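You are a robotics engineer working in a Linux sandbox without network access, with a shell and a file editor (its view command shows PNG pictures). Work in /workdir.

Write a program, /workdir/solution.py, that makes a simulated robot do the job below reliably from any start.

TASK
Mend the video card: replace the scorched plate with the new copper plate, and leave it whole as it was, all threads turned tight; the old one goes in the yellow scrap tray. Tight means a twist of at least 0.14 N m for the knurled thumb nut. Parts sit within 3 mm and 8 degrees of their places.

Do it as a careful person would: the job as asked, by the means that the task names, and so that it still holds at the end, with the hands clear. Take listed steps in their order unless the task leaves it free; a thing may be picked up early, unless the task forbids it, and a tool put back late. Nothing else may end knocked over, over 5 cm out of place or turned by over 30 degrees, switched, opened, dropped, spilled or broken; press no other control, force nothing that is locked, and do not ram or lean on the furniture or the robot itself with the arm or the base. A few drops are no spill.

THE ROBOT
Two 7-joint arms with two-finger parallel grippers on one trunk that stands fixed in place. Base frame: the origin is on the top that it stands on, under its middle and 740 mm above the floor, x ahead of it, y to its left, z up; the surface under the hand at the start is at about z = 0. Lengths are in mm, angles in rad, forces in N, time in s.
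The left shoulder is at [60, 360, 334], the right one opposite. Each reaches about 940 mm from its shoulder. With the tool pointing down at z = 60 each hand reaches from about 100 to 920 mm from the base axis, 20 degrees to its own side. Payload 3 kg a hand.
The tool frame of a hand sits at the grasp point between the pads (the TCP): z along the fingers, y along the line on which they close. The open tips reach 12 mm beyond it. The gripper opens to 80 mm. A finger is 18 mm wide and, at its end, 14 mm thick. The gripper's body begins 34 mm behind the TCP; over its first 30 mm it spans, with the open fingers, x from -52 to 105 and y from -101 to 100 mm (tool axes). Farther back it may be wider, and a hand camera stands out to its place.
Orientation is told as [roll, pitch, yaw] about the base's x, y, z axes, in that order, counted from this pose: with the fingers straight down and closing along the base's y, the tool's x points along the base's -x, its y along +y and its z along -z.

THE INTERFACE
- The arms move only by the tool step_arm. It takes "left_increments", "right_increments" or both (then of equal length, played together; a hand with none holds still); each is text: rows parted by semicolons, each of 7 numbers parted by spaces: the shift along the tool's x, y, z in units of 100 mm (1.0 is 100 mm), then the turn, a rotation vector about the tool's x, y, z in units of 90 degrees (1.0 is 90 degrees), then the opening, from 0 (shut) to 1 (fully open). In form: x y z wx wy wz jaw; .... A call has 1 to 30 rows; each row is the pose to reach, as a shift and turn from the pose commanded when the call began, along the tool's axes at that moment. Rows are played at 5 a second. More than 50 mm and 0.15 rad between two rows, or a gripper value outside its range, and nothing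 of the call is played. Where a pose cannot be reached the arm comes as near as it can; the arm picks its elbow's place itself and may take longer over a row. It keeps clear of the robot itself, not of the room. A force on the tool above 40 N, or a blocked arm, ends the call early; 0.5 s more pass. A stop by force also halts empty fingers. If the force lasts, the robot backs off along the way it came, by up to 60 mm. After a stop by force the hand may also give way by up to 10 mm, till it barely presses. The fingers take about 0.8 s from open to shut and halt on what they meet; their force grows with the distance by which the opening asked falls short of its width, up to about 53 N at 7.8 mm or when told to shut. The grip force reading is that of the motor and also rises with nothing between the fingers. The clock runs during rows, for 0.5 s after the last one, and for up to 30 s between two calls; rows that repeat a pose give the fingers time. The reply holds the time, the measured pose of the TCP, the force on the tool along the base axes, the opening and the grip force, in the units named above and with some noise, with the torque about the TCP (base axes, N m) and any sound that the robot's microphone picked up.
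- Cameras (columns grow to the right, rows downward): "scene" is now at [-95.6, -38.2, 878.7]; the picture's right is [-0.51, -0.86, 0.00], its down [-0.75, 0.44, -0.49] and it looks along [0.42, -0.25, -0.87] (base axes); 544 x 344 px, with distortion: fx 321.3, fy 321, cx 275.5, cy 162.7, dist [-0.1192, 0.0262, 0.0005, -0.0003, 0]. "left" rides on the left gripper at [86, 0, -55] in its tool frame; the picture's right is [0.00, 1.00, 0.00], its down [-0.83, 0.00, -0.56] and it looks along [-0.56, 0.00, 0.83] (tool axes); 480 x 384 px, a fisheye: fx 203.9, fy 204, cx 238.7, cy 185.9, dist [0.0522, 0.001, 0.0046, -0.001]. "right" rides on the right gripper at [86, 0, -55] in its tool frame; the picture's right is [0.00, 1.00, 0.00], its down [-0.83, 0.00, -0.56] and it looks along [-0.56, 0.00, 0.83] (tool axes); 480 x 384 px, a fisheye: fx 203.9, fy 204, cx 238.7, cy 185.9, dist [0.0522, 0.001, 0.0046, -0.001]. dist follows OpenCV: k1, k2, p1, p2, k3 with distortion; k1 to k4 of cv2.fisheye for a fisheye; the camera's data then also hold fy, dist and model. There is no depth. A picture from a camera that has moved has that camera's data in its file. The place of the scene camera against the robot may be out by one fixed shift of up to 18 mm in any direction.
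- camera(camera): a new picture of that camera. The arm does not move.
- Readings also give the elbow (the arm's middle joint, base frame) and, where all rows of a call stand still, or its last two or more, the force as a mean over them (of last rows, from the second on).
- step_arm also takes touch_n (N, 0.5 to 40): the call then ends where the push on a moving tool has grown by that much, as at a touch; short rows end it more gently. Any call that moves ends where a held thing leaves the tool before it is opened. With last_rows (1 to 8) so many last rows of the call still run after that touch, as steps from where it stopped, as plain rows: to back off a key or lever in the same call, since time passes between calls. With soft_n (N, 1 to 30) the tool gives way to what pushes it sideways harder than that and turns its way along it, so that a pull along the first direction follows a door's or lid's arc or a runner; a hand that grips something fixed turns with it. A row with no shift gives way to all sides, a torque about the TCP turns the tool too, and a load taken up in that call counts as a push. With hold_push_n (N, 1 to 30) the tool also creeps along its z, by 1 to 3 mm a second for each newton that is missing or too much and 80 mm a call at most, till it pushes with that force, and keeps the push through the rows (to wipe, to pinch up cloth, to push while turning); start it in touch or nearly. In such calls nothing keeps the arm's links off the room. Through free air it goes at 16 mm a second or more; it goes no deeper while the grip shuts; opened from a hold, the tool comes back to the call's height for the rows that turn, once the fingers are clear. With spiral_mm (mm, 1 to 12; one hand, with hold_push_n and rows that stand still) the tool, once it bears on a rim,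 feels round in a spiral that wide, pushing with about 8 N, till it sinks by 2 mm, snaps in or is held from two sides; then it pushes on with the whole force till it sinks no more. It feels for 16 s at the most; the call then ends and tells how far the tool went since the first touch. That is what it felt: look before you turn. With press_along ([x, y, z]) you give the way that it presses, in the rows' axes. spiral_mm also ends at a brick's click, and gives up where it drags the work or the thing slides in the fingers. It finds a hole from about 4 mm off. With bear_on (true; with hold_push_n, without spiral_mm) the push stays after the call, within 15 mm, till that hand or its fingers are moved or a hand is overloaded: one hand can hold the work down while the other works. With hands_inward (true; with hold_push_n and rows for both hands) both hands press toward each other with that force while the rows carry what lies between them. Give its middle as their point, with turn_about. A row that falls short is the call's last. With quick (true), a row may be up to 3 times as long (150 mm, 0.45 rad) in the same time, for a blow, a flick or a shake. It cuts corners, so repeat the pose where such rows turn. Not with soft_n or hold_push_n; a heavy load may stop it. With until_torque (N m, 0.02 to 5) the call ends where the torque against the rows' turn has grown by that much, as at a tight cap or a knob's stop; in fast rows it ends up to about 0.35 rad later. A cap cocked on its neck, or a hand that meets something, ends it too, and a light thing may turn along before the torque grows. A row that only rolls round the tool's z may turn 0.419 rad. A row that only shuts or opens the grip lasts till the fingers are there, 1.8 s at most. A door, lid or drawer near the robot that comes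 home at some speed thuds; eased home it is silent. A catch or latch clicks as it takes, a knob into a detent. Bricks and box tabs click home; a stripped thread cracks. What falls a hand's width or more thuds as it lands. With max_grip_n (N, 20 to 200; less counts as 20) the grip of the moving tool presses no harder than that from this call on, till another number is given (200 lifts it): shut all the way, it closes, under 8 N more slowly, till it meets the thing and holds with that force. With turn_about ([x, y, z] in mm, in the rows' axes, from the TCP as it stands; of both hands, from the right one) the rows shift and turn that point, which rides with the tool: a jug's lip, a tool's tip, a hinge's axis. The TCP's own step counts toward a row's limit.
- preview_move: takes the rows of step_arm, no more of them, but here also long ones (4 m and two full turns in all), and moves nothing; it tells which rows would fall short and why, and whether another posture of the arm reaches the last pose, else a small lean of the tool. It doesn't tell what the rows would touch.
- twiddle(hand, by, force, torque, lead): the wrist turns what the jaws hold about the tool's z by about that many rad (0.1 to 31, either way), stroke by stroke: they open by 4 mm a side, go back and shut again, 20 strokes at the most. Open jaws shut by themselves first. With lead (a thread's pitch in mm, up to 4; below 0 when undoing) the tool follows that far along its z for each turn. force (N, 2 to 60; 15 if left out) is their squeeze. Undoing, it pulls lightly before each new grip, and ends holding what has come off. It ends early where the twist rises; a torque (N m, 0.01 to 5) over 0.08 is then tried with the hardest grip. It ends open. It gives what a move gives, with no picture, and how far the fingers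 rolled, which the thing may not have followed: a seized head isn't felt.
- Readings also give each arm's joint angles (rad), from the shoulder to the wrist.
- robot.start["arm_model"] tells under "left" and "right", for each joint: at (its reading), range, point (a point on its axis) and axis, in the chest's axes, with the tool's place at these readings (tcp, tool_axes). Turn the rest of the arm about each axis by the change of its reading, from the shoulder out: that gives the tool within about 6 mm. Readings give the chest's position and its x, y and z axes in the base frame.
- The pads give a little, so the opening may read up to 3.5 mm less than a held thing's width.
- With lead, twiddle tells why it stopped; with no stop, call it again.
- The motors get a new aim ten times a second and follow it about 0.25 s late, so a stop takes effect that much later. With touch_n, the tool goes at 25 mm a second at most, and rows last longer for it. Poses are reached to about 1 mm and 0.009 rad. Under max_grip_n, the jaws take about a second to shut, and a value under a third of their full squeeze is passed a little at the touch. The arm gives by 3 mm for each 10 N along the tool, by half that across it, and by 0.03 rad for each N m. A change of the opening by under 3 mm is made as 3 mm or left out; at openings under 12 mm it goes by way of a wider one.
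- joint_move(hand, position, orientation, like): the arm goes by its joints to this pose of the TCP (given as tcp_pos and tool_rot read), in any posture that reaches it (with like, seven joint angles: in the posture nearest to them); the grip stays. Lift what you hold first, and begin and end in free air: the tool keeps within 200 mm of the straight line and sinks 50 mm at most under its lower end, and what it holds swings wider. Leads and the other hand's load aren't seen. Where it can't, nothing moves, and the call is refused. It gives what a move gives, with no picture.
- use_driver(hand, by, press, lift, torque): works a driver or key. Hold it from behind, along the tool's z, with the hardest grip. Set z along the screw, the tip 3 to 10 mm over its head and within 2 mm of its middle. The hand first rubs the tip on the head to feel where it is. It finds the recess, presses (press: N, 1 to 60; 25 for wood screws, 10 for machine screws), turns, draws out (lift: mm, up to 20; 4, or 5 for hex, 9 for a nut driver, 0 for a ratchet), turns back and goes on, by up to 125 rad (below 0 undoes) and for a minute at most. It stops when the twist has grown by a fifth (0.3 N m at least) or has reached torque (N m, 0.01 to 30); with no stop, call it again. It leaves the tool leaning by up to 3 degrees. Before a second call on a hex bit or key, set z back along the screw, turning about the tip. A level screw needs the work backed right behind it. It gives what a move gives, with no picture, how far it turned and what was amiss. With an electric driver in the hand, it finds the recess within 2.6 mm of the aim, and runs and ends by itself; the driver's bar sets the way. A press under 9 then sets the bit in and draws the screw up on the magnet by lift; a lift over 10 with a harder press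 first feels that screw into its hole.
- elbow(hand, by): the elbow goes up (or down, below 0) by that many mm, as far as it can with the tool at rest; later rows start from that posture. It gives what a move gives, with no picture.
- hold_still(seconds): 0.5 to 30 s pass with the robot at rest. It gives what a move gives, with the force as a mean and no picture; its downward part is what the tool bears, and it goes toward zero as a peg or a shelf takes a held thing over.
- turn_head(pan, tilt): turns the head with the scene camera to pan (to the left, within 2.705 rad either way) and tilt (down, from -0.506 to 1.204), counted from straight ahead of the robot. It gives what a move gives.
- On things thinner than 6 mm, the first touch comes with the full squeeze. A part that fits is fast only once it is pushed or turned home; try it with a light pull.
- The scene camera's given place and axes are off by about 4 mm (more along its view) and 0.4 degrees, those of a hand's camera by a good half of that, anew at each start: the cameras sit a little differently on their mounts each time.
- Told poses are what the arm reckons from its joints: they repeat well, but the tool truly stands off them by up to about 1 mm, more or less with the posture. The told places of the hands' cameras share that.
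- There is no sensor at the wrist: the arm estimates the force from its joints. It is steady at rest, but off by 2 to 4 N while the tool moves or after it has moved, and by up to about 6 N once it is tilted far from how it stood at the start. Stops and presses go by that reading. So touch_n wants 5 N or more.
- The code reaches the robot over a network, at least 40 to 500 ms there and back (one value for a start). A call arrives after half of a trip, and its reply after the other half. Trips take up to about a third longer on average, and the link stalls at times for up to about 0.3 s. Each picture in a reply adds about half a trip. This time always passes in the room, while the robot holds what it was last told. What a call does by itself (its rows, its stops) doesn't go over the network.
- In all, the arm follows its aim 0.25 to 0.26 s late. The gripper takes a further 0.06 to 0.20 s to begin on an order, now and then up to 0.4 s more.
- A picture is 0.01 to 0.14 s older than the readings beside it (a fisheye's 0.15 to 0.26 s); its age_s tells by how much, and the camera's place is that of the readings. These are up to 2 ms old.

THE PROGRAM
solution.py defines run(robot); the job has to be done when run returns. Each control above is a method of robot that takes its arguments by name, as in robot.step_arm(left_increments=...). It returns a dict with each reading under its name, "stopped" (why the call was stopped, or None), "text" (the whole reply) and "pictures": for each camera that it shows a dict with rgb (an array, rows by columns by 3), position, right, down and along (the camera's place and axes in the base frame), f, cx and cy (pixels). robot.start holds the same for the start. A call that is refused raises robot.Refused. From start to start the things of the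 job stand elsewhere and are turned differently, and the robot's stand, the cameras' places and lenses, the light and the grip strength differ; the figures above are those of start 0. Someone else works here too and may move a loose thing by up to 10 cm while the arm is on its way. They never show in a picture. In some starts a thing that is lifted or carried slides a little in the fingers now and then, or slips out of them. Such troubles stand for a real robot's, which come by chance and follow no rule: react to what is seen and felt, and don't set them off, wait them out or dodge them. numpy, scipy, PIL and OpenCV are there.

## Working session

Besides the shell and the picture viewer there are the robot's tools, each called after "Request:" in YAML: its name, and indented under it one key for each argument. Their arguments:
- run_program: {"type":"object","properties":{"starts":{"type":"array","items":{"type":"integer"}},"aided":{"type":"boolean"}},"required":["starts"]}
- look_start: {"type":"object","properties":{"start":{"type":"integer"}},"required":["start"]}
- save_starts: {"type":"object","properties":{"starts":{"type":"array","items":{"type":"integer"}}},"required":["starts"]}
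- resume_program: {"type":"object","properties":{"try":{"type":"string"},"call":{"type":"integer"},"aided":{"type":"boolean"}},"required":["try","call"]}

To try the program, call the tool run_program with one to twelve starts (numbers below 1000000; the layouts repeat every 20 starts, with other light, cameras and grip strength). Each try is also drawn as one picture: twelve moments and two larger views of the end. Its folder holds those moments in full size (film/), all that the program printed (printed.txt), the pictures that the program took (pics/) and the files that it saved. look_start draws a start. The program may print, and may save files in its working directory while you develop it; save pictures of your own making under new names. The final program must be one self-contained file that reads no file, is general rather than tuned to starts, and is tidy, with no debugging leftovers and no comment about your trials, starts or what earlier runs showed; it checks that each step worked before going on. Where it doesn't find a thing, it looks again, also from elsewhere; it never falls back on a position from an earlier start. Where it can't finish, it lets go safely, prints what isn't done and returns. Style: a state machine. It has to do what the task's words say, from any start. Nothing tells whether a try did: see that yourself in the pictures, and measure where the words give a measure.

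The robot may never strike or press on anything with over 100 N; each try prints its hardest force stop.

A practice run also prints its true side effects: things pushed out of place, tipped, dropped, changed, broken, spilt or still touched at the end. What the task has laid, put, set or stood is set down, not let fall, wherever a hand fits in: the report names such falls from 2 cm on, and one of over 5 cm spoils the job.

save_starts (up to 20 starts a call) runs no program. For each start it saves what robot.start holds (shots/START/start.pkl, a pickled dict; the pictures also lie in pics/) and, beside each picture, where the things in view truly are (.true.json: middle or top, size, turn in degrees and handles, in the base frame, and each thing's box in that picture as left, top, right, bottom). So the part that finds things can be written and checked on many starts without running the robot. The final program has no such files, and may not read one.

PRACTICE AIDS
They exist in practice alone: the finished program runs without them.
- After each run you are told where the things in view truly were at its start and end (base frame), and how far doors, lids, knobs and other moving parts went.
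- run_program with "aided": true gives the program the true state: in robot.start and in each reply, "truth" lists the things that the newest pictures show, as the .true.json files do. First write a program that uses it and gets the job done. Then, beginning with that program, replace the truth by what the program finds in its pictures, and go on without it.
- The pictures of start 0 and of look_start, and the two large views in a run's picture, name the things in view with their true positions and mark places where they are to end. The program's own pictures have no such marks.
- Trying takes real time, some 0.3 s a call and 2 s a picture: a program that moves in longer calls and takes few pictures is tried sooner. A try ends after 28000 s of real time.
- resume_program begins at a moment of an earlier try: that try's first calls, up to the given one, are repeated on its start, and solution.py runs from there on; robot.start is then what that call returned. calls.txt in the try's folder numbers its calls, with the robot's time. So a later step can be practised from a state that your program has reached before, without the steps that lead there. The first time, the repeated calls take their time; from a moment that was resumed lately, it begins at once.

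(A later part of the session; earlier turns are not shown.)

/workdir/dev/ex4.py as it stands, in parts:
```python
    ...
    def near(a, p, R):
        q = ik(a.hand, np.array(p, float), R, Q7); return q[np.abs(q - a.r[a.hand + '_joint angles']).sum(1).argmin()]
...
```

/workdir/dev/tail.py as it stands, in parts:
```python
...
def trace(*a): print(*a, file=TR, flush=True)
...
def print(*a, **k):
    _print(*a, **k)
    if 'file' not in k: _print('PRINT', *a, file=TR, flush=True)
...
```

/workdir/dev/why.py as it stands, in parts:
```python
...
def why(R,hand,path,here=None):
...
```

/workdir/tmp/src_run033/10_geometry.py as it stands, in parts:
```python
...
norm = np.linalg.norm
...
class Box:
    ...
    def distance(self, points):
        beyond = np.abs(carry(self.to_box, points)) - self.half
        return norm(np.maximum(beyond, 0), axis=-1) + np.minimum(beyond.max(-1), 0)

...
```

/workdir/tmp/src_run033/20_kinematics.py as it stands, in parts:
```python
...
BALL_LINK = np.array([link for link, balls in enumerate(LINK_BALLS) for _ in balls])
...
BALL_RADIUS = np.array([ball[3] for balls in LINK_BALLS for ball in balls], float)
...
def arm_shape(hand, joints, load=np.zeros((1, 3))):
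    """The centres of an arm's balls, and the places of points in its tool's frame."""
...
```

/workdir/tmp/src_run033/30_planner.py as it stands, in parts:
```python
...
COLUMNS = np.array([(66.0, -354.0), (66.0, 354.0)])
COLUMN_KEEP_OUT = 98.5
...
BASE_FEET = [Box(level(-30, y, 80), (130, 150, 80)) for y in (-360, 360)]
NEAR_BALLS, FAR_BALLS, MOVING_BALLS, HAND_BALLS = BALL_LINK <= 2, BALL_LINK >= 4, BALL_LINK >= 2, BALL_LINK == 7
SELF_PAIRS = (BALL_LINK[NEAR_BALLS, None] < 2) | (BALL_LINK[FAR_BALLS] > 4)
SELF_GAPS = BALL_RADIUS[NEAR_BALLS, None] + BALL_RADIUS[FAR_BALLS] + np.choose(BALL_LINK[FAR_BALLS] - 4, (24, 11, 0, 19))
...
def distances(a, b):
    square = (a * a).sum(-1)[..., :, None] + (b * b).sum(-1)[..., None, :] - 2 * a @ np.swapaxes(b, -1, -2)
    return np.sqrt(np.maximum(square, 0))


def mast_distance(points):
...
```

View /workdir/tmp/m.png

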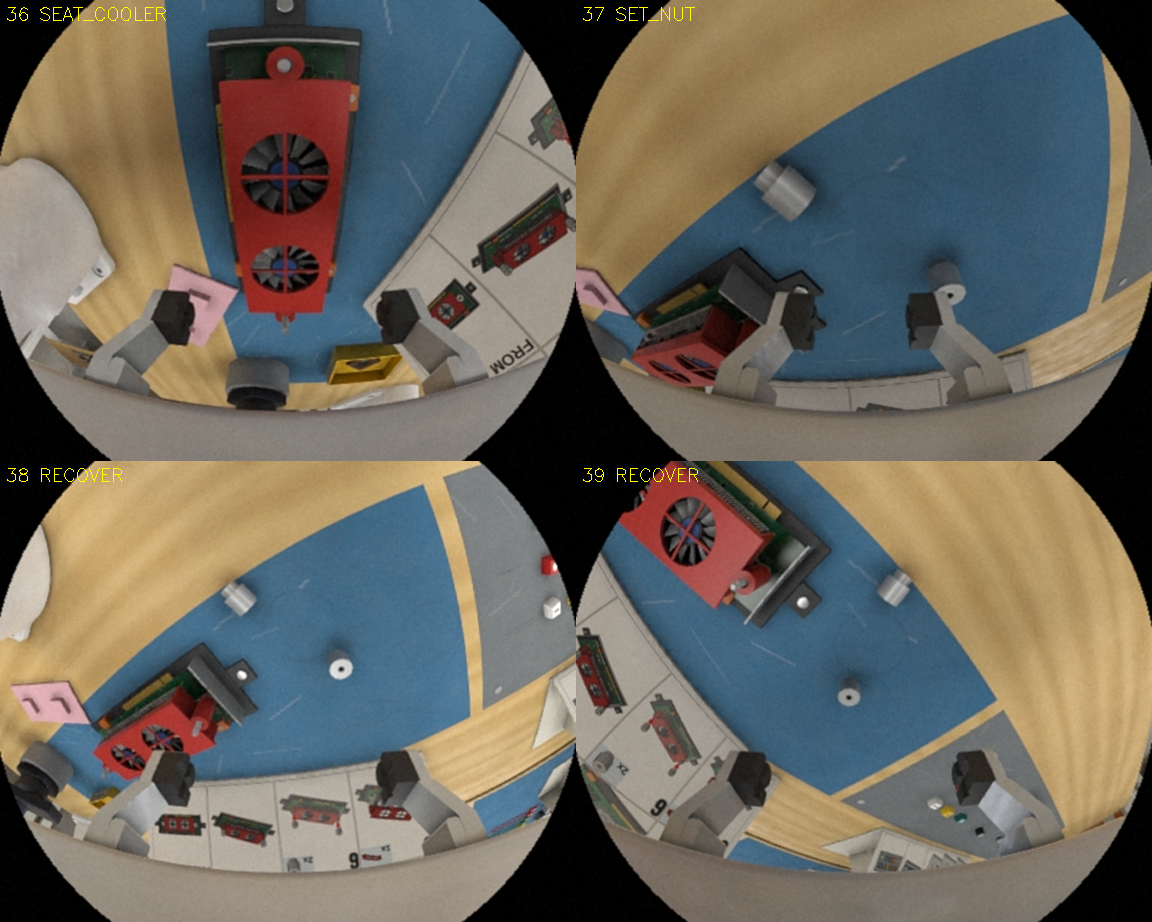

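```bash
cd /workdir && python3 dev/tr.py 033_start105 | cut -c1-500 | head -30; n=$(grep -n "slide inf" runs/033_start105/trace.txt | head -1 | cut -d: -f1); sed -n $((n-14)),$((n+32))p runs/033_start105/trace.txt | cut -c1-290
```

```text
1 SURVEY None r t0
49 UNDO_NUT first l t64 N[194.1 -16.0 76.0]q1.00 p10(195,-16,68 y15 t0) N[195.1 -16.8 93.4]q0.25 slideinf
84 PARK_NUT first l t159 FORCE@88 !the first nut was held up on its way.
90 RECOVER first l t166 FORCE@92 !the first nut was held up on its way.
94 RECOVER first l t168 FORCE@96 !the first nut was held up on its way.
98 RECOVER first l t170 FORCE@100 !the first nut was held up on its way.
102 RECOVER first l t172 FORCE@104 !the first nut was held up on its way.
106 RECOVER first l t174 FORCE@108 !the first nut slipped out of the fingers.
110 RECOVER first l t177 p11(195,-16,68 y5 t0)
420 UNDO_NUT first l t200 N[194.5 -15.8 80.9]q0.91 p16(194,-15,88 y-126 t0) N[194.4 -15.9 100.2]q0.95 slide0.28
436 PARK_NUT first l t251 p17(374,-95,12 y-140 t0) N[373.1 -95.9 24.0]q1.00
445 UNDO_NUT second l t266 N[194.8 155.9 76.0]q1.00 p19(195,156,88 y7 t0)(374,-95,12 y-140 t0) N[194.6 156.3 101.1]q0.89 slide1.38
484 PARK_NUT second l t377 p20(75,145,12 y-38 t0)(374,-95,12 y-140 t0) N[74.3 145.5 24.0]q1.00
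493 PARK_COOLER shroud l t392 S[195.1 70.7 52.0]q0.79 S[194.7 69.9 106.0]q0.96 slide0.53 S[314.1 294.2 29.0]q1.00
517 PARK_COOLER heat sink l t433 S[194.8 69.8 48.0]q0.81 S[194.3 69.2 105.7]q0.85 slide1.21 S[313.9 55.1 28.0]q0.94
541 SCRAP_OLD_PLATE scorched plate l t471 O[194.9 69.1 20.0]q0.79 O[193.9 69.6 44.8]q1.00 slide0.90 T[315.1 -218.3 24.0]q0.91 O[313.0 -218.9 10.0]q1.00
569 FIT_NEW_PLATE copper plate l t514 N[91.8 -108.8 19.0]q0.94 N[90.8 -108.0 44.8]q0.95 slide1.41 N[194.2 71.1 53.8]q0.95 slide1.25 insert True 0.00 N[194.6 69.6 20.0]q0.95
601 SEAT_COOLER heat sink l t557 S[314.0 54.6 28.0]q0.86 S[313.2 54.6 67.0]q0.93 slide1.25 S[193.8 70.3 105.5]q0.92 slide1.39 insert True 0.30 S[193.8 70.3 48.0]q0.87
635 SEAT_COOLER shroud l t604 S[314.0 294.7 29.0]q0.89 S[313.1 293.8 68.0]q0.88 slide1.14 S[193.6 69.5 105.7]q0.97 slide0.74 insert True 0.10 S[193.8 71.0 52.0]q0.98
670 SET_NUT second l t662 N[73.6 145.4 24.0]q1.00 p44(75,145,50 y-38 t0)(374,-95,12 y-140 t0) N[74.2 145.2 63.5]q0.85 slide1.11 p45(195,156,88 y-37 t0)(374,-95,12 y-140 t0) N[194.5 155.8 101.1]q0.85 slide0.85 insert True 0.30 p46(195,156,68 y-33 t0)(374,-95,12 y-140 t0) N[194.4 156.0 81.0]q1.00
703 TIGHTEN_NUT second l t710 N[194.5 155.9 81.0]q1.00 !The second nut is tight with 0.24 N m.
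762 SET_NUT first l t878 p48(195,156,63 y169 t0)(374,-95,12 y-140 t0) N[373.7 -95.9 24.0]q1.00 p49(195,156,63 y169 t0)(374,-96,50 y-142 t0) N[373.5 -96.1 62.6]q0.84 slide0.50 p50(195,156,63 y169 t0)(195,-16,88 y-142 t0) N[194.7 -15.9 100.7]q0.95 slide0.67 insert True 1.20 p51(195,156,63 y169 t0)(195,-16,68 y-143 t0) N[194.4 -16.1 81.0]q0.97
795 TIGHTEN_NUT first l t923 N[194.3 -15.9 81.0]q0.97 !The first nut is tight with 0.26 N m.
855 INSPECT None l t1093 !The card is mended.
   #58 t121 l rows12  [195.0, -16.2, 69.8] [-0.002, 0.002, 2.998] F [-2.4, 1.6, 0.5] Mz 0.09 w 31.7 [ 0.42  0.26  0.68  2.68 -0.58  0.3  -1.64]  
   #59 t125 l rows12 {'max_grip_n': 32} [195.0, -16.1, 70.3] [0.0, 0.0, 0.651] F [-2.7, 0.4, 0.9] Mz -0.08 w 19.7 [ 1.2   0.18  0.03  2.71 -0.02  0.24  1.89]  
   #60 t129 l rows12  [195.1, -16.2, 70.3] [-0.002, 0.0, 3.002] F [-1.3, 0.8, 0.4] Mz 0.01 w 31.7 [ 0.42  0.26  0.68  2.68 -0.57  0.3  -1.64]  
   #61 t132 l rows12 {'max_grip_n': 32} [194.9, -16.2, 70.7] [-0.002, -0.001, 0.655] F [-1.0, 0.1, 0.8] Mz -0.01 w 19.7 [ 1.2   0.18  0.02  2.72 -0.02  0.24  1.9 ]  
   #62 t136 l rows12  [194.7, -16.0, 71.0] [-0.002, 0.005, 3.004] F [-1.8, 0.2, 1.9] Mz -0.02 w 31.7 [ 0.43  0.25  0.68  2.69 -0.57  0.3  -1.64]  
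   #63 t140 l rows12 {'max_grip_n': 32} [195.0, -15.8, 71.2] [-0.001, 0.002, 0.653] F [-0.6, -0.6, 1.3] Mz 0.0 w 19.7 [ 1.19  0.18  0.04  2.72 -0.02  0.24  1.89]  
   #64 t144 l rows12  [194.8, -16.3, 70.8] [-0.004, 0.0, 3.002] F [-1.2, -0.5, 2.0] Mz -0.1 w 31.7 [ 0.42  0.26  0.69  2.68 -0.56  0.3  -1.65]  
   #65 t147 l rows12 {'max_grip_n': 32} [194.9, -15.9, 71.2] [-0.002, -0.002, 0.653] F [-2.9, -0.2, -1.2] Mz 0.24 w 19.7 [ 1.19  0.18  0.03  2.72 -0.04  0.25  1.91]  
   #66 t151 l rows12  [194.4, -16.1, 71.7] [-0.002, 0.005, 2.999] F [-0.5, -1.0, 1.6] Mz 0.14 w 31.7 [ 0.42  0.25  0.69  2.69 -0.57  0.3  -1.64]  
   #67 t155 l rows12 {'max_grip_n': 32} [195.3, -16.0, 71.8] [-0.003, 0.002, 0.651] F [-2.1, -0.3, 0.0] Mz -0.06 w 19.7 [ 1.18  0.18  0.04  2.72 -0.03  0.24  1.9 ]  
   #68 t157 l rows6 {'touch_n': 12} [195.3, -16.0, 76.7] [-0.003, 0.002, 0.65] F [-2.1, 0.3, 0.1] Mz -0.05 w 19.7 [ 1.17  0.16  0.04  2.72 -0.02  0.26  1.89]  
   #69 t159 l rows5 {'touch_n': 14, 'max_grip_n': 200} [195.1, -15.9, 92.2] [-0.003, 0.002, 0.65] F [-0.4, 0.0, 0.3] Mz 0.11 w 17.3 [ 1.17  0.1   0.05  2.73 -0.02  0.3   1.89]  
   #70 picture 10 nut [195.0, 156.0, 64.0] y-90.0 t0; nut [195.0, -16.0, 68.0] y15.0 t0
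  fit NUT 1 [195.11 -16.82  93.41  -0.43   0.7  134.74] q0.25 moved [-0.66  0.64 -6.79  0.24  0.37 -0.  ]
  slide inf [  0.     0.    -8.   135.33 118.68   0.  ]
== PARK_NUT first nut left t159
  plans 62 1.0s [ 1.08 -0.13  0.07  2.89 -0.1   0.52 -0.33] slack 21.7
  plans 111 2.3s [-0.06 -0.68  1.49  2.87  1.19  0.74  1.91] slack 9.0
  plans 3 0.1s [ 1.17  0.1   0.05  2.73 -0.02  0.3   1.89] slack 29.3
   #72 t166 l rows13  [196.2, -15.5, 90.8] [0.03, 0.002, 0.616] F [-3.5, 2.0, 1.6] Mz 0.19 w 17.3 [1.16 0.11 0.06 2.71 0.   0.35 1.83]  stops so far: 1, the hardest at 47 N | stopped in row 4 (left hand): the force on the tool passed its limit at 47 N (the readings are from after the stop)
PRINT Trouble at "take the thumb nuts off": the first nut was held up on its way.
== RECOVER first nut left t166
  plans 3 0.1s [1.16 0.11 0.06 2.71 0.   0.35 1.83] slack 36.7
   #74 t168 l rows16  [197.5, -15.0, 90.3] [0.054, 0.005, 0.623] F [-2.9, 0.8, 0.8] Mz 0.16 w 17.5 [1.15 0.12 0.07 2.69 0.03 0.38 1.81]  stops so far: 2, the hardest at 48 N | stopped in row 4 (left hand): the force on the tool passed its limit at 48 N (the readings are from after the stop
PRINT Trouble at "put things right after a trouble": the first nut was held up on its way.
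== RECOVER first nut left t168
  plans 4 0.1s [1.15 0.12 0.07 2.69 0.03 0.38 1.81] slack 45.3
   #76 t170 l rows16  [198.3, -14.9, 90.4] [0.078, 0.011, 0.594] F [-4.6, 2.1, 0.9] Mz 0.16 w 17.5 [1.13 0.12 0.08 2.68 0.04 0.41 1.76]  stops so far: 3, the hardest at 48 N | stopped in row 4 (left hand): the force on the tool passed its limit at 47 N (the readings are from after the stop
PRINT Trouble at "put things right after a trouble": the first nut was held up on its way.
== RECOVER first nut left t170
  plans 4 0.1s [1.13 0.12 0.08 2.68 0.04 0.41 1.76] slack 37.3
   #78 t172 l rows16  [199.5, -14.2, 90.3] [0.097, 0.01, 0.601] F [-3.7, 0.8, 0.9] Mz 0.18 w 17.3 [1.13 0.13 0.08 2.67 0.05 0.44 1.76]  stops so far: 4, the hardest at 48 N | stopped in row 4 (left hand): the force on the tool passed its limit at 48 N (the readings are from after the stop)
PRINT Trouble at "put things right after a trouble": the first nut was held up on its way.
== RECOVER first nut left t172
  plans 5 0.1s [1.13 0.13 0.08 2.67 0.05 0.44 1.76] slack 55.5
   #80 t174 l rows15  [199.4, -14.7, 90.3] [0.122, -0.005, 0.574] F [-2.9, 3.8, 0.4] Mz 0.12 w 17.5 [1.13 0.13 0.08 2.64 0.02 0.48 1.76]  stops so far: 5, the hardest at 48 N | stopped in row 3 (left hand): the force on the tool passed its limit at 48 N (the readings are from after the sto
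PRINT Trouble at "put things right after a trouble": the first nut was held up on its way.
== RECOVER first nut left t174
  plans 3 0.1s [1.13 0.13 0.08 2.64 0.02 0.48 1.76] slack 47.7
   #82 t177 l rows11  [199.3, -21.9, 92.9] [0.124, -0.012, 0.555] F [4.6, -7.3, 11.3] Mz 0.23 w 0.0 [1.13 0.14 0.08 2.62 0.   0.5  1.77]  stops so far: 6, the hardest at 82 N | stopped in row 4 (left hand): the force on the tool passed its limit at 82 N (the readings are from after the sto
PRINT Trouble at "put things right after a trouble": the first nut slipped out of the fingers.
== RECOVER first nut left t177
   #83 t179 l rows3  [197.9, -20.8, 93.4] [0.124, -0.012, 0.553] F [-0.2, 0.1, 0.4] Mz 0.19 w 28.1 [1.13 0.14 0.08 2.63 0.   0.5  1.77]  stops so far: 6, the hardest at 82 N
   #84 t180 l rows2  [198.1, -19.6, 112.9] [0.136, -0.01, 0.553] F [-1.5, 0.5, -0.3] Mz 0.01 w 28.1 [1.13 0.08 0.09 2.62 0.02 0.57 1.76]  stops so far: 6, the hardest at 82 N
  plans 72 0.0s [ 0.99 -0.06  0.23  2.7   0.03  0.5   1.75] slack 57.0
   #85 t182 l joint_move  [200.1, -22.3, 150.1] [-0.002, -0.003, 0.553] F [-0.7, -0.1, 0.0] Mz -0.01 w 28.1 [ 1.12 -0.06  0.1   2.7   0.01  0.5   1.77] dev 0.14 stops so far: 6, the hardest at 82 N
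   #87 t184 l rows3  [199.8, -22.6, 150.3] [0.0, -0.003, 0.553] F [-0.7, -0.1, 0.1] Mz 0.0 w 79.4 [ 1.12 -0.06  0.1   2.7   0.01  0.5   1.77]  stops so far: 6, the hardest at 82 N
```

```bash
cd /workdir && python3 dev/tr.py 033_start15 | cut -c1-400; grep -n "near the robot" runs/033_start*/trace.txt | cut -c1-250 | head -40; cat dev/d15b.py
```

```text
1 SURVEY None r t0
57 UNDO_NUT first r t73 N[84.3 -63.1 76.0]q1.00 p9(86,-64,88 y90 t0) N[89.9 -66.6 101.9]q0.90 slide1.77
185 PARK_NUT first r t396 p10(264,-194,12 y75 t0) N[263.0 -195.6 24.0]q1.00
196 UNDO_NUT second r t422 N[-37.2 -184.1 76.0]q1.00 !the fingers met something at the second nut.
212 RECOVER second r t451
462 UNDO_NUT second r t487 N[-37.0 -184.2 76.0]q1.00 !the hand was held up at the nut.
482 RECOVER second r t545
730 UNDO_NUT second r t578 N[-36.9 -183.9 76.0]q1.00 !the hand was held up at the nut.
747 RECOVER second r t629
995 UNDO_NUT second r t661 N[-37.0 -184.5 76.0]q1.00 !the fingers met something at the second nut.
1007 RECOVER second r t703
1253 UNDO_NUT second r t732 N[-37.0 -184.4 76.0]q1.00 !the hand was held up at the nut.
1272 RECOVER second r t786
1519 UNDO_NUT second r t817 N[-37.1 -184.4 76.0]q1.00 !the hand was held up at the nut.
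1538 RECOVER second r t870
1788 UNDO_NUT second r t906 short N[-37.7 -183.1 76.1]q0.75 !the hand was held up at the nut. !Not done: undo the thumb nuts; take the thumb nuts off; take the shroud and the heat sink off; put the scorched plate in the tray; fit the copper plate; put the heat sink and the shroud back; put the thumb nuts back; turn the thumb nuts tight; check the card.
runs/033_start15/trace.txt:209:   #190 t450 r rows9 {'touch_n': 7} [-37.4, -184.0, 73.1] [0.011, -0.009, -2.096] F [0.0, 0.8, 1.1] Mz 0.02 w 38.4 [-0.15 -0.22  1.95  2.88 -2.31 -0.28 -0.05]  stops so far: 1 | stopped in row 8 (right hand): the arm wa
runs/033_start15/trace.txt:210:   #191 t451 r rows3 {'touch_n': 7} [-37.5, -184.0, 72.5] [0.01, -0.009, -2.098] F [0.6, -0.4, 0.8] Mz -0.01 w 38.4 [-0.16 -0.22  1.96  2.88 -2.3  -0.28 -0.06]  stops so far: 2 | stopped in row 2 (right hand): the arm w
runs/033_start15/trace.txt:473:   #226 t533 r rows9 {'touch_n': 7} [-37.1, -184.7, 74.0] [0.01, -0.003, -2.095] F [-0.1, 0.5, 2.1] Mz -0.04 w 37.5 [-0.12 -0.22  1.93  2.88 -2.32 -0.28 -0.04]  stops so far: 3 | stopped in row 8 (right hand): the arm w
runs/033_start15/trace.txt:478:   #231 t543 r rows6  [-37.3, -183.6, 67.5] [0.002, -0.004, -1.492] F [0.5, 1.0, 0.6] Mz 0.04 w 32.0 [-0.33 -0.2   2.14  2.88 -2.35 -0.23 -0.62]  stops so far: 4 | stopped in row 6 (right hand): the arm was blocked (arm
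runs/033_start15/trace.txt:479:   #232 t544 r rows4  [-37.3, -183.5, 67.5] [0.002, -0.004, -1.49] F [-0.2, 0.0, 0.7] Mz 0.06 w 32.0 [-0.33 -0.2   2.13  2.88 -2.34 -0.23 -0.63]  stops so far: 5 | stopped in row 4 (right hand): the arm was blocked (arm
runs/033_start15/trace.txt:480:   #233 t545 r rows4  [-37.2, -183.6, 67.5] [0.002, -0.004, -1.49] F [0.3, 1.0, 0.8] Mz -0.04 w 32.0 [-0.32 -0.2   2.12  2.88 -2.33 -0.23 -0.64]  stops so far: 6 | stopped in row 4 (right hand): the arm was blocked (arm
runs/033_start15/trace.txt:743:   #268 t627 r rows4  [-37.2, -184.0, 68.0] [-0.002, -0.002, -1.272] F [0.3, 1.1, 1.7] Mz 0.07 w 32.0 [-0.33 -0.19  2.13  2.88 -2.35 -0.23 -0.84]  stops so far: 7 | stopped in row 4 (right hand): the arm was blocked (ar
runs/033_start15/trace.txt:744:   #269 t628 r rows4  [-37.2, -183.7, 68.0] [-0.002, -0.002, -1.316] F [1.5, 1.1, 0.3] Mz 0.19 w 32.0 [-0.31 -0.19  2.11  2.88 -2.33 -0.23 -0.83]  stops so far: 8 | stopped in row 4 (right hand): the arm was blocked (ar
runs/033_start15/trace.txt:745:   #270 t629 r rows3  [-37.3, -183.7, 68.0] [-0.002, -0.002, -1.316] F [-0.1, -0.4, 1.2] Mz 0.15 w 32.0 [-0.31 -0.19  2.1   2.88 -2.32 -0.23 -0.83]  stops so far: 9 | stopped in row 3 (right hand): the arm was blocked (
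runs/033_start15/trace.txt:1004:   #301 t701 r rows9 {'touch_n': 7} [-37.3, -184.6, 72.8] [0.005, -0.007, -1.962] F [-0.3, 1.4, 0.1] Mz -0.04 w 38.0 [-0.16 -0.21  1.97  2.88 -2.32 -0.27 -0.18]  stops so far: 10 | stopped in row 9 (right hand): the ar
runs/033_start15/trace.txt:1005:   #302 t703 r rows3 {'touch_n': 7} [-38.6, -180.9, 68.7] [-0.002, 0.005, -1.962] F [1.4, -0.4, 1.7] Mz -0.1 w 38.0 [-0.24 -0.2   2.02  2.89 -2.27 -0.24 -0.24]  stops so far: 11 | stopped in row 3 (right hand): the arm
runs/033_start15/trace.txt:1268:   #337 t783 r rows4  [-37.3, -184.0, 67.8] [-0.002, -0.002, -1.237] F [0.6, -0.2, 0.8] Mz 0.04 w 32.0 [-0.33 -0.19  2.13  2.88 -2.34 -0.23 -0.88]  stops so far: 12 | stopped in row 4 (right hand): the arm was blocked 
runs/033_start15/trace.txt:1269:   #338 t784 r rows3  [-37.2, -184.0, 67.8] [-0.002, 0.0, -1.236] F [0.1, -0.7, 0.0] Mz 0.04 w 32.0 [-0.33 -0.19  2.13  2.88 -2.34 -0.23 -0.89]  stops so far: 13 | stopped in row 3 (right hand): the arm was blocked (ar
runs/033_start15/trace.txt:1270:   #339 t786 r rows3  [-37.3, -183.9, 67.8] [-0.002, 0.0, -1.236] F [0.6, 0.3, 1.8] Mz 0.04 w 32.0 [-0.33 -0.19  2.12  2.88 -2.33 -0.23 -0.9 ]  stops so far: 14 | stopped in row 3 (right hand): the arm was blocked (arm
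runs/033_start15/trace.txt:1534:   #375 t867 r rows4  [-37.2, -184.0, 67.9] [0.0, 0.0, -1.618] F [0.8, 0.1, 1.3] Mz -0.01 w 31.5 [-0.32 -0.19  2.12  2.88 -2.34 -0.23 -0.5 ]  stops so far: 15 | stopped in row 4 (right hand): the arm was blocked (arm n
runs/033_start15/trace.txt:1535:   #376 t869 r rows3  [-37.1, -183.9, 67.9] [0.0, 0.0, -1.616] F [0.3, 0.5, 1.2] Mz 0.07 w 31.5 [-0.31 -0.19  2.11  2.88 -2.34 -0.23 -0.51]  stops so far: 16 | stopped in row 3 (right hand): the arm was blocked (arm ne
runs/033_start15/trace.txt:1536:   #377 t870 r rows3  [-37.2, -184.0, 67.8] [0.0, 0.0, -1.616] F [0.3, -0.3, 0.7] Mz -0.06 w 31.5 [-0.3  -0.19  2.1   2.88 -2.33 -0.23 -0.52]  stops so far: 17 | stopped in row 3 (right hand): the arm was blocked (arm 
runs/033_start15/trace.txt:1813:   #426 t1004 r rows4  [-38.0, -184.2, 67.8] [-0.002, 0.0, 1.094] F [0.1, 0.8, 1.5] Mz 0.02 w 32.4 [-0.3  -0.19  2.11  2.88 -2.33 -0.23 -3.22]  stops so far: 18 | stopped in row 4 (right hand): the arm was blocked (arm
runs/033_start15/trace.txt:1814:   #427 t1006 r rows3  [-36.9, -184.3, 67.8] [0.0, 0.001, 1.072] F [0.3, 0.6, 0.3] Mz 0.0 w 32.4 [-0.3  -0.19  2.1   2.89 -2.33 -0.23 -3.21]  stops so far: 19 | stopped in row 3 (right hand): the arm was blocked (arm n
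runs/033_start15/trace.txt:1815:   #428 t1007 r rows3  [-37.0, -184.1, 67.7] [0.0, 0.002, 1.044] F [1.3, 0.9, 1.8] Mz 0.01 w 32.4 [-0.3  -0.19  2.09  2.89 -2.31 -0.23 -3.2 ]  stops so far: 20 | stopped in row 3 (right hand): the arm was blocked (arm 
runs/033_start35/trace.txt:205:   #186 t408 r rows9 {'touch_n': 7} [-34.7, -184.0, 73.7] [0.012, -0.005, -2.093] F [-1.2, -0.2, -1.3] Mz 0.06 w 38.5 [-0.15 -0.22  1.95  2.88 -2.33 -0.28 -0.04]  stops so far: 1 | stopped in row 8 (right hand): the arm
runs/033_start35/trace.txt:206:   #187 t409 r rows3 {'touch_n': 7} [-35.0, -183.7, 73.0] [0.012, -0.005, -2.093] F [-1.1, 0.0, -1.6] Mz 0.02 w 38.5 [-0.16 -0.22  1.96  2.88 -2.32 -0.27 -0.05]  stops so far: 2 | stopped in row 2 (right hand): the arm 
runs/033_start35/trace.txt:466:   #219 t477 r rows9 {'touch_n': 7} [-34.4, -183.4, 73.7] [0.014, -0.003, -2.091] F [-0.5, 1.0, -0.5] Mz 0.07 w 37.9 [-0.15 -0.22  1.95  2.88 -2.33 -0.28 -0.03]  stops so far: 3 | stopped in row 8 (right hand): the arm 
runs/033_start35/trace.txt:467:   #220 t478 r rows3 {'touch_n': 7} [-34.2, -183.6, 72.2] [0.014, -0.003, -2.091] F [0.7, 0.8, -0.9] Mz 0.0 w 37.9 [-0.17 -0.22  1.97  2.88 -2.32 -0.27 -0.05]  stops so far: 4 | stopped in row 2 (right hand): the arm wa
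runs/033_start35/trace.txt:724:   #249 t543 r rows4  [-35.7, -183.7, 68.4] [0.0, -0.002, -1.272] F [-0.3, 0.8, 0.8] Mz 0.12 w 31.8 [-0.33 -0.19  2.13  2.88 -2.37 -0.23 -0.82]  stops so far: 5 | stopped in row 4 (right hand): the arm was blocked (arm 
runs/033_start35/trace.txt:725:   #250 t544 r rows4  [-35.6, -183.6, 68.3] [0.002, -0.003, -1.361] F [0.0, 0.7, -0.6] Mz 0.14 w 31.8 [-0.3  -0.2   2.09  2.88 -2.33 -0.23 -0.78]  stops so far: 6 | stopped in row 4 (right hand): the arm was blocked (ar
runs/033_start35/trace.txt:726:   #251 t546 r rows3  [-35.6, -183.6, 68.3] [0.002, -0.002, -1.361] F [-1.2, 0.9, -1.2] Mz 0.08 w 31.8 [-0.29 -0.2   2.09  2.88 -2.33 -0.23 -0.78]  stops so far: 7 | stopped in row 3 (right hand): the arm was blocked (a
runs/033_start35/trace.txt:985:   #282 t612 r rows9 {'touch_n': 7} [-34.4, -183.8, 72.5] [0.009, -0.005, -2.093] F [-0.2, 0.5, -1.3] Mz 0.22 w 37.6 [-0.18 -0.21  1.97  2.88 -2.32 -0.27 -0.05]  stops so far: 8 | stopped in row 9 (right hand): the arm 
runs/033_start35/trace.txt:986:   #283 t613 r rows3 {'touch_n': 7} [-35.1, -183.7, 71.8] [0.009, -0.005, -2.093] F [0.4, 0.5, -0.8] Mz 0.15 w 37.6 [-0.18 -0.21  1.98  2.88 -2.31 -0.26 -0.07]  stops so far: 9 | stopped in row 2 (right hand): the arm w
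runs/033_start35/trace.txt:1268:   #337 t747 r rows4  [-36.1, -183.7, 67.9] [-0.004, -0.004, 1.028] F [0.0, 0.4, -2.2] Mz 0.0 w 31.9 [-0.28 -0.2   2.07  2.89 -2.32 -0.23 -3.17]  stops so far: 10 | stopped in row 4 (right hand): the arm was blocked (a
runs/033_start35/trace.txt:1269:   #338 t748 r rows3  [-36.2, -183.5, 68.6] [0.003, -0.002, 1.018] F [1.3, 0.3, -2.1] Mz 0.17 w 31.9 [-0.28 -0.19  2.07  2.89 -2.31 -0.23 -3.18]  stops so far: 11 | stopped in row 3 (right hand): the arm was blocked (a
runs/033_start35/trace.txt:1270:   #339 t749 r rows3  [-36.4, -183.4, 68.5] [0.004, -0.002, 1.006] F [-0.2, 0.8, -2.2] Mz 0.06 w 31.9 [-0.28 -0.19  2.07  2.89 -2.31 -0.23 -3.17]  stops so far: 12 | stopped in row 3 (right hand): the arm was blocked (
exec(open("/workdir/dev/why.py").read().split("if __name__")[0])
job,card=make(15,'right'); job.survey(); R=job.room; S=pickle.load(open('/workdir/tmp/d15.pkl','rb'))
for p in [job.shroud,job.sink,job.old_plate,job.new_plate,*job.nuts]: p.put(S['places'][p.name]); p.fitted=True
R.trail=S['passed']
for h,a in job.arms.items(): a.hop(S['joints'][h])
print('passed',len(R.trail['right']),job.arm.joints,[rep(inv(card)@n.place) for n in job.nuts])
_route=Room.route
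def route(s,hand,a,b,seed=0):
    t=time.time(); r=_route(s,hand,a,b,seed); print('    route',seed,b,None if r is None else len(r),'%.0fs'%(time.time()-t),flush=True); return r
Room.route=route
_pl=Room.plans
def pl(s,hand,*a,**k):
    t=time.time(); r=_pl(s,hand,*a,**k); seen=[]
    for p in r:
        if all(np.abs((p[0]-q)*JOINT_WEIGHTS).max()>0.5 for q in seen): seen.append(p[0])
    print('  plans',len(r),'%.0fs'%(time.time()-t)); [print('       ',q) for q in seen[:8]]; return r
Room.plans=pl
if __name__=='__main__' and sys.argv[0].endswith('d15b.py'):
  for step in sys.argv[1:]:
    job.part=job.nuts[int(step[-1])]; print('==',step)
    try: getattr(job,step[:-1])(); print(job.arm.joints,OUT)
    except Trouble as e:
        print('TROUBLE',e)
        for R_,low,hand,seen,here,r in ALL[-2:]: explain(R_,low,hand,seen,here,r,8,card)
```

```bash
cd /workdir && export OMP_NUM_THREADS=1; cat > dev/b1.py <<'E'
exec(open("/workdir/dev/why.py").read().split("if __name__")[0])
import glob,re
rows=[]
for f in sorted(glob.glob('/workdir/runs/0[23]*/trace.txt')):
    for l in open(f):
        m=re.match(r'   #\d+ t\d+ ([lr]) (\S+).* w \S+ \[([^\]]*)\](.*)',l)
        if m:
            q=[float(x) for x in m.group(3).split()]
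            if len(q)==7: rows.append((f.split('/')[3],m.group(1),m.group(2),q,'near the robot' in m.group(4),'blocked' in m.group(4)))
print(len(rows))
Q=np.array([r[3] for r in rows]); near=np.array([r[4] for r in rows]); bl=np.array([r[5] for r in rows])
B=arm_shape('right',Q)[0]
md=mast_distance(B)-BALL_RADIUS
cd=np.maximum(norm(B[...,:2]-COLUMNS[0],axis=-1)-COLUMN_KEEP_OUT,B[...,2]-190)-BALL_RADIUS
fd=BASE_FEET[0].distance(B)-BALL_RADIUS
own=(distances(B[:,NEAR_BALLS],B[:,FAR_BALLS])-SELF_GAPS)[:,SELF_PAIRS].min(-1)
md[:,~MOVING_BALLS]=cd[:,~MOVING_BALLS]=fd[:,~MOVING_BALLS]=999
seen=[]
for i in np.where(bl)[0]:
    if any(np.abs(Q[i]-s)[:6].max()<0.06 for s in seen): continue
    seen.append(Q[i]); k=md[i].argmin(); c=cd[i].argmin()
    print(rows[i][0],rows[i][1],near[i],Q[i],'mast %.1f ball %d L%d'%(md[i,k],k,BALL_LINK[k]),B[i,k],'col %.1f L%d'%(cd[i,c],BALL_LINK[c]),'foot %.1f own %.1f'%(fd[i].min(),own[i]))
print('closest unblocked to mast')
seen=[]
for i in np.argsort(md.min(1)):
    if bl[i] or any(np.abs(Q[i]-s)[:6].max()<0.1 for s in seen): continue
    seen.append(Q[i]); k=md[i].argmin()
    print(rows[i][:3],Q[i],'mast %.1f ball %d L%d'%(md[i,k],k,BALL_LINK[k]),B[i,k])
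    if len(seen)>22: break
E
python3 dev/b1.py
```

```text
29321
033_start15 r True [-0.15 -0.22  1.95  2.88 -2.31 -0.28 -0.05] mast 39.8 ball 27 L5 [  10.14 -106.78  280.08] col 12.2 L7 foot 58.2 own -6.9
033_start15 r True [-0.33 -0.2   2.14  2.88 -2.35 -0.23 -0.62] mast 40.0 ball 27 L5 [   7.02 -109.02  273.07] col 44.2 L7 foot 66.7 own -0.2
033_start15 r True [-0.24 -0.2   2.02  2.89 -2.27 -0.24 -0.24] mast 38.9 ball 34 L7 [ -3.93 -99.35 133.23] col 21.6 L7 foot 63.7 own -12.0
closest unblocked to mast
('027_start2', 'r', 'joint_move') [-1.   -1.04  1.42  2.99  1.16  1.22 -0.79] mast -1.1 ball 13 L2 [-24.3  -61.99 453.43]
('031_start66', 'l', 'rows4') [ 0.39 -1.15  1.54  2.98  1.02  1.39 -1.55] mast 2.2 ball 26 L4 [-31.51 -79.6  288.2 ]
('033_start35', 'r', 'rows6') [ 0.53  0.22  1.72  2.83  2.6  -0.42  0.41] mast 3.4 ball 24 L4 [-64.91 -69.13 368.62]
('033_start15', 'r', 'rows3') [-0.07 -0.27  1.59  2.74 -2.51 -0.47 -1.3 ] mast 5.3 ball 34 L7 [-28.65 -54.3  183.43]
('026_start20', 'r', 'joint_move') [-0.49 -1.33  1.68  2.98  1.22  1.26 -1.7 ] mast 5.9 ball 19 L3 [-94.33 -82.68 380.06]
('033_start15', 'r', 'rows3') [ 0.4  -0.19  1.51  2.79 -2.65 -0.42 -0.2 ] mast 6.6 ball 27 L5 [-34.72 -83.39 321.55]
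('033_start105', 'l', 'rows5') [ 1.23  0.23  0.43  2.74  2.68 -0.21  2.09] mast 7.2 ball 37 L7 [ 72.77 -48.13 105.93]
('033_start35', 'r', 'joint_move') [ 0.42 -0.14  1.5   2.79 -2.76 -0.39 -2.49] mast 7.3 ball 27 L5 [-38.11 -84.6  320.95]
('027_start13', 'r', 'joint_move') [-1.16 -1.2   1.46  2.98  1.27  1.38 -0.66] mast 7.5 ball 13 L2 [ 15.87 -37.99 401.38]
('029_start41', 'r', 'rows3') [-0.71 -0.81  2.09  2.98  1.23  0.63 -1.52] mast 8.0 ball 19 L3 [-35.24 -79.98 457.94]
('032_start111', 'r', 'joint_move') [-0.73 -1.4   0.6   2.91  0.59  1.59 -1.95] mast 8.0 ball 13 L2 [-103.87  -84.76  421.02]
('026_start20', 'r', 'rows7') [-0.74 -0.81  2.09  2.96  1.    0.67 -1.32] mast 8.4 ball 19 L3 [-27.47 -75.57 458.87]
('033_start35', 'r', 'joint_move') [ 1.18  0.35  1.22  2.6   2.46 -0.53  1.17] mast 8.6 ball 22 L4 [-119.81  -55.05  436.54]
('033_start35', 'r', 'rows3') [-1.38 -0.3   2.8   2.77 -2.26 -0.13 -1.8 ] mast 8.7 ball 34 L7 [-28.39 -64.72  95.62]
('033_start35', 'r', 'joint_move') [-1.98 -0.35 -1.9   2.6   2.45 -0.53  0.64] mast 9.0 ball 22 L4 [-120.31  -55.59  439.03]
('033_start105', 'l', 'rows11') [ 1.6   0.36  0.09  2.73  2.64 -0.06  1.92] mast 9.4 ball 27 L5 [ 23.54 -71.4  221.89]
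('033_start15', 'r', 'joint_move') [ 1.04 -0.2   1.05  2.75 -2.78 -0.52 -2.11] mast 9.6 ball 25 L4 [-38.3  -85.69 356.69]
('033_start35', 'r', 'joint_move') [ 0.39 -0.28  1.41  2.79 -2.78 -0.31  0.68] mast 10.0 ball 27 L5 [ -3.96 -74.44 331.46]
('033_start6', 'l', 'rows13') [-0.49 -1.02  1.83  2.97  1.72  0.98  0.5 ] mast 10.1 ball 19 L3 [-85.26 -92.41 437.87]
('026_start38', 'r', 'rows11') [-0.15 -0.46  1.79  2.65 -2.6  -0.57  1.68] mast 10.1 ball 27 L5 [ 37.05 -24.36 316.22]
('033_start35', 'r', 'rows3') [ 0.12 -0.27  1.67  2.79 -2.72 -0.24  0.61] mast 10.4 ball 27 L5 [  1.76 -74.15 310.77]
('032_start106', 'l', 'rows12') [-0.83 -0.92  1.71  2.94  1.55  0.91  1.66] mast 10.7 ball 13 L2 [-84.83 -93.64 469.11]
('029_start56', 'l', 'rows21') [ 0.68  0.51  0.72  2.39 -0.77  0.48 -3.45] mast 10.7 ball 40 L7 [ 42.11  69.88 123.49]
```

```bash
cd /workdir && export OMP_NUM_THREADS=1; cat >> dev/b1.py <<'E'
print('own')
D=(distances(B[:,NEAR_BALLS],B[:,FAR_BALLS])-SELF_GAPS); D[:,~SELF_PAIRS]=999
far=np.where(FAR_BALLS)[0]
seen=[]
for i in np.argsort(own):
    if any(np.abs(Q[i]-s)[:6].max()<0.08 and b==bl[i] for s,b in seen): continue
    seen.append((Q[i],bl[i])); a,b=np.unravel_index(D[i].argmin(),D[i].shape)
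    print(rows[i][:3],'BLOCKED' if bl[i] else '',Q[i],'own %.1f near %d L%d far %d L%d'%(own[i],a,BALL_LINK[a],far[b],BALL_LINK[far[b]]),B[i,far[b]])
    if len(seen)>40: break
E
python3 dev/b1.py | sed -n '/^own/,$p'; sed -n 196,211p runs/033_start15/trace.txt | cut -c1-330
```

```text
own
('033_start15', 'r', 'rows3')  [-0.28 -0.19  2.07  2.9  -2.29 -0.23 -3.09] own -12.6 near 6 L1 far 24 L4 [  80.23 -175.89  328.05]
('033_start15', 'r', 'rows3') BLOCKED [-0.24 -0.2   2.02  2.89 -2.27 -0.24 -0.24] own -12.0 near 6 L1 far 24 L4 [  80.12 -174.33  329.78]
('029_start56', 'r', 'rows5')  [ 0.65 -0.08  0.5   2.98 -0.88  0.16 -1.38] own -9.0 near 6 L1 far 24 L4 [  68.43 -201.01  335.63]
('026_start36', 'r', 'rows6')  [ 0.09  0.11  0.99  2.95 -0.62  0.16 -0.49] own -8.2 near 6 L1 far 24 L4 [  77.44 -171.34  328.97]
('033_start15', 'r', 'rows9') BLOCKED [-0.15 -0.22  1.95  2.88 -2.31 -0.28 -0.05] own -6.9 near 6 L1 far 24 L4 [  77.23 -167.94  333.78]
('031_start78', 'r', 'rows3')  [-1.57 -0.5   1.91  2.85 -2.19 -0.33  1.  ] own -6.6 near 6 L1 far 24 L4 [ 252.68 -347.1   331.06]
('033_start15', 'r', 'rows3') BLOCKED [-0.3  -0.19  2.1   2.89 -2.33 -0.23 -3.21] own -5.9 near 6 L1 far 24 L4 [  79.55 -169.69  328.45]
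('033_start35', 'r', 'rows3')  [-0.75 -0.29  2.22  2.85 -2.02 -0.26 -0.4 ] own -4.9 near 6 L1 far 24 L4 [ 118.91 -188.32  313.3 ]
('029_start41', 'r', 'rows7')  [-1.66 -0.41  1.97  2.85 -2.22 -0.29  0.99] own -3.8 near 6 L1 far 24 L4 [ 255.07 -354.93  328.61]
('029_start58', 'r', 'rows6')  [ 1.41  0.25 -1.12  2.85 -2.23 -0.28 -0.7 ] own -2.2 near 0 L0 far 24 L4 [ 255.88 -359.05  330.04]
('027_start18', 'r', 'joint_move')  [ 1.96  0.34 -2.27  3.   -2.06 -0.31 -1.11] own -2.2 near 0 L0 far 24 L4 [ 171.39 -437.18  364.37]
('031_start78', 'r', 'rows13')  [-1.48 -0.49  1.8   2.85 -2.26 -0.38  1.05] own -1.6 near 6 L1 far 24 L4 [ 257.62 -351.04  344.05]
('027_start1', 'r', 'joint_move')  [-0.29 -1.46  0.58  2.93  0.58  1.65  1.53] own -1.6 near 6 L1 far 37 L7 [ 157.46 -253.18  373.03]
('026_start36', 'r', 'rows9')  [ 0.18  0.1   0.93  2.95 -0.56  0.15 -0.17] own -1.5 near 6 L1 far 24 L4 [  71.12 -165.63  329.03]
('031_start78', 'r', 'rows3')  [-1.81  0.26  2.17  2.89  2.64 -0.45  1.54] own -0.5 near 6 L1 far 31 L5 [ 243.36 -330.22  327.11]
('029_start53', 'r', 'joint_move')  [-2.08  0.26  2.17  2.89  2.63 -0.45  1.39] own -0.1 near 6 L1 far 31 L5 [ 245.11 -380.91  327.11]
('031_start66', 'l', 'joint_move')  [ 0.62 -0.27  0.7   2.88 -2.77 -0.51 -3.4 ] own 0.3 near 3 L0 far 34 L7 [  46.54 -261.58  212.88]
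('027_start17', 'r', 'joint_move')  [ 0.68 -0.36 -0.93  3.    2.   -0.35  1.21] own 0.5 near 0 L0 far 30 L5 [ 214.47 -470.42  359.23]
('027_start17', 'r', 'joint_move')  [ 1.07 -0.34 -0.9   2.99  2.06 -0.33  1.17] own 0.6 near 0 L0 far 30 L5 [ 245.04 -396.69  359.01]
('033_start15', 'r', 'rows8')  [ 1.71  0.15 -0.61  3.04 -0.99 -0.33  0.14] own 0.6 near 2 L0 far 26 L4 [  84.56 -229.07  249.75]
('027_start0', 'r', 'joint_move')  [-1.88  0.54  1.87  2.88  2.44 -0.28 -0.38] own 0.7 near 6 L1 far 30 L5 [ 249.13 -415.35  345.74]
('029_start53', 'r', 'rows3')  [ 1.08 -0.17 -1.04  2.87  2.75 -0.39 -3.21] own 0.7 near 0 L0 far 31 L5 [ 245.71 -381.59  315.73]
('033_start3', 'r', 'joint_move')  [ 1.2  -0.35 -0.83  2.91  2.62 -0.54 -3.23] own 0.8 near 0 L0 far 31 L5 [ 237.65 -333.21  346.21]
('027_start2', 'r', 'joint_move')  [ 0.46 -0.34 -0.92  2.98  2.09 -0.33  1.09] own 0.9 near 0 L0 far 30 L5 [ 189.42 -498.42  358.97]
('026_start20', 'r', 'joint_move')  [-0.37 -1.46  0.57  2.94  0.56  1.64  0.08] own 1.1 near 6 L1 far 34 L7 [ 169.6  -257.18  386.12]
('027_start13', 'r', 'joint_move')  [ 1.75  0.23 -1.61  2.85  2.65 -0.25  1.83] own 1.2 near 0 L0 far 30 L5 [ 253.95 -366.68  349.64]
('029_start56', 'r', 'rows6')  [ 0.6   0.02  0.5   2.92 -1.18  0.17 -1.15] own 1.3 near 6 L1 far 24 L4 [  99.25 -207.17  326.51]
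('033_start111', 'r', 'joint_move')  [ 1.07 -0.25 -0.99  2.88  2.65 -0.45 -3.38] own 1.5 near 0 L0 far 31 L5 [ 247.21 -381.27  327.02]
('027_start1', 'r', 'joint_move')  [-1.9  -0.34  0.96  2.96 -2.15 -0.32 -0.93] own 1.5 near 6 L1 far 30 L5 [ 218.58 -467.08  358.02]
('029_start58', 'r', 'joint_move')  [-1.03 -0.39  0.94  2.9  -2.52 -0.57  1.83] own 1.7 near 6 L1 far 31 L5 [ 245.96 -330.55  347.15]
('031_start66', 'l', 'joint_move')  [ 0.38 -0.36  0.88  2.9  -2.6  -0.55  1.78] own 1.7 near 6 L1 far 31 L5 [  76.01 -176.87  346.81]
('027_start14', 'r', 'joint_move')  [-1.51  0.35  2.19  2.98  2.06 -0.34  1.14] own 1.8 near 6 L1 far 30 L5 [ 241.9  -299.62  358.8 ]
('027_start2', 'r', 'joint_move')  [ 1.31 -0.29 -0.63  2.97  2.34 -0.16 -2.55] own 1.8 near 0 L0 far 30 L5 [ 224.97 -302.67  352.71]
('033_start15', 'r', 'rows4')  [-0.38 -0.18  2.18  2.88 -2.36 -0.21 -3.32] own 1.8 near 6 L1 far 24 L4 [  80.23 -164.43  327.4 ]
('027_start2', 'r', 'joint_move')  [ 1.23 -0.35 -0.95  2.98  2.06 -0.34  1.07] own 1.9 near 0 L0 far 30 L5 [ 251.04 -375.23  358.9 ]
('027_start11', 'r', 'joint_move')  [-2.15  0.35  2.23  3.    1.99 -0.35  1.3 ] own 1.9 near 6 L1 far 30 L5 [ 242.49 -414.59  360.01]
('027_start2', 'r', 'joint_move')  [ 1.5  -0.32 -0.89  3.    2.   -0.34  1.42] own 2.0 near 0 L0 far 30 L5 [ 244.5  -314.67  358.6 ]
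('033_start15', 'r', 'rows8')  [ 1.8   0.16 -0.69  3.03 -1.   -0.34  0.16] own 2.4 near 2 L0 far 26 L4 [  86.4  -226.67  249.27]
('027_start18', 'r', 'joint_move')  [-0.03 -0.33 -0.92  2.99  2.02 -0.34  1.3 ] own 2.6 near 0 L0 far 30 L5 [ 108.57 -545.26  358.68]
('029_start53', 'r', 'rows5')  [ 2.12 -0.3  -1.49  2.93  2.23 -0.37  0.46] own 2.8 near 0 L0 far 30 L5 [ 245.73 -294.66  333.79]
('033_start1', 'r', 'rows14')  [-2.04 -0.31  2.27  2.86 -2.22 -0.17  0.92] own 3.1 near 6 L1 far 24 L4 [ 250.61 -373.43  313.34]
== UNDO_NUT second nut right t422
  plans 87 3.6s [ 0.45 -0.16  1.48  2.79 -2.71 -0.4   0.47] slack 0.9
   #179 t436 r joint_move  [215.6, -137.0, 111.4] [0.021, -0.23, 2.302] F [0.9, -0.5, 0.8] Mz 0.08 w 38.4 [ 0.76  0.17 -0.14  2.63 -2.55 -0.46  0.92] dev 0.02 
   #180 t438 r joint_move  [152.7, -90.8, 112.5] [0.014, -0.227, 2.131] F [0.5, 0.0, 0.6] Mz 0.08 w 38.4 [ 0.73  0.12  0.18  2.67 -2.54 -0.35  1.35] dev 0.07 
   #181 t439 r joint_move  [84.5, -62.5, 115.2] [0.0, -0.246, 1.962] F [1.7, 0.7, 0.9] Mz 0.06 w 38.4 [ 0.7   0.07  0.52  2.69 -2.58 -0.25  1.85] dev 0.10 
   #182 t441 r joint_move  [126.9, -105.3, 132.8] [0.002, -0.248, 1.965] F [-0.6, 1.5, -0.6] Mz 0.03 w 38.4 [ 0.28 -0.07  0.63  2.83 -2.33 -0.36  1.32] dev 0.01 
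   #183 t442 r joint_move  [48.6, -121.9, 124.5] [-0.07, -0.183, 2.888] F [1.4, 0.4, 1.0] Mz 0.12 w 38.4 [ 0.3  -0.07  0.92  2.83 -2.44 -0.38  0.82] dev 0.03 
   #184 t444 r joint_move  [-12.4, -157.9, 118.8] [-0.087, -0.127, -2.473] F [0.0, 1.1, 0.4] Mz 0.07 w 38.4 [ 0.27 -0.08  1.28  2.83 -2.54 -0.41  0.32] dev 0.03 
   #185 t445 r joint_move  [-42.8, -173.4, 114.6] [-0.002, 0.003, -2.096] F [0.6, 1.8, 2.1] Mz 0.03 w 38.4 [ 0.46 -0.2   1.44  2.81 -2.63 -0.4   0.38] dev 0.10 
   #187 t446 r rows3  [-41.1, -177.7, 110.1] [-0.004, 0.001, -2.1] F [0.4, 1.6, 1.4] Mz 0.09 w 38.4 [ 0.43 -0.19  1.47  2.82 -2.62 -0.38  0.37]  
   #188 picture 11 nut [-36.0, -185.0, 64.0] y45.0 t0; nut [264.0, -194.0, 12.0] y75.0 t0
  fit NUT 1 [ -37.23 -184.14   76.      0.     -0.     44.92] q1.00 moved [-0.05 -0.22 -0.    0.   -0.    0.  ]
   #189 t448 r rows1  [-36.8, -183.7, 97.7] [0.019, -0.011, -2.098] F [-0.9, 0.3, 1.7] Mz 0.15 w 38.4 [ 0.22 -0.22  1.65  2.84 -2.51 -0.37  0.22]  
   #190 t450 r rows9 {'touch_n': 7} [-37.4, -184.0, 73.1] [0.011, -0.009, -2.096] F [0.0, 0.8, 1.1] Mz 0.02 w 38.4 [-0.15 -0.22  1.95  2.88 -2.31 -0.28 -0.05]  stops so far: 1 | stopped in row 8 (right hand): the arm was blocked (arm near the robot's body); the commanded pose is now the measured one
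   #191 t451 r rows3 {'touch_n': 7} [-37.5, -184.0, 72.5] [0.01, -0.009, -2.098] F [0.6, -0.4, 0.8] Mz -0.01 w 38.4 [-0.16 -0.22  1.96  2.88 -2.3  -0.28 -0.06]  stops so far: 2 | stopped in row 2 (right hand): the arm was blocked (arm near the robot's body); the commanded pose is now the measured one
PRINT Trouble at "undo the thumb nuts": the fingers met something at the second nut.
```

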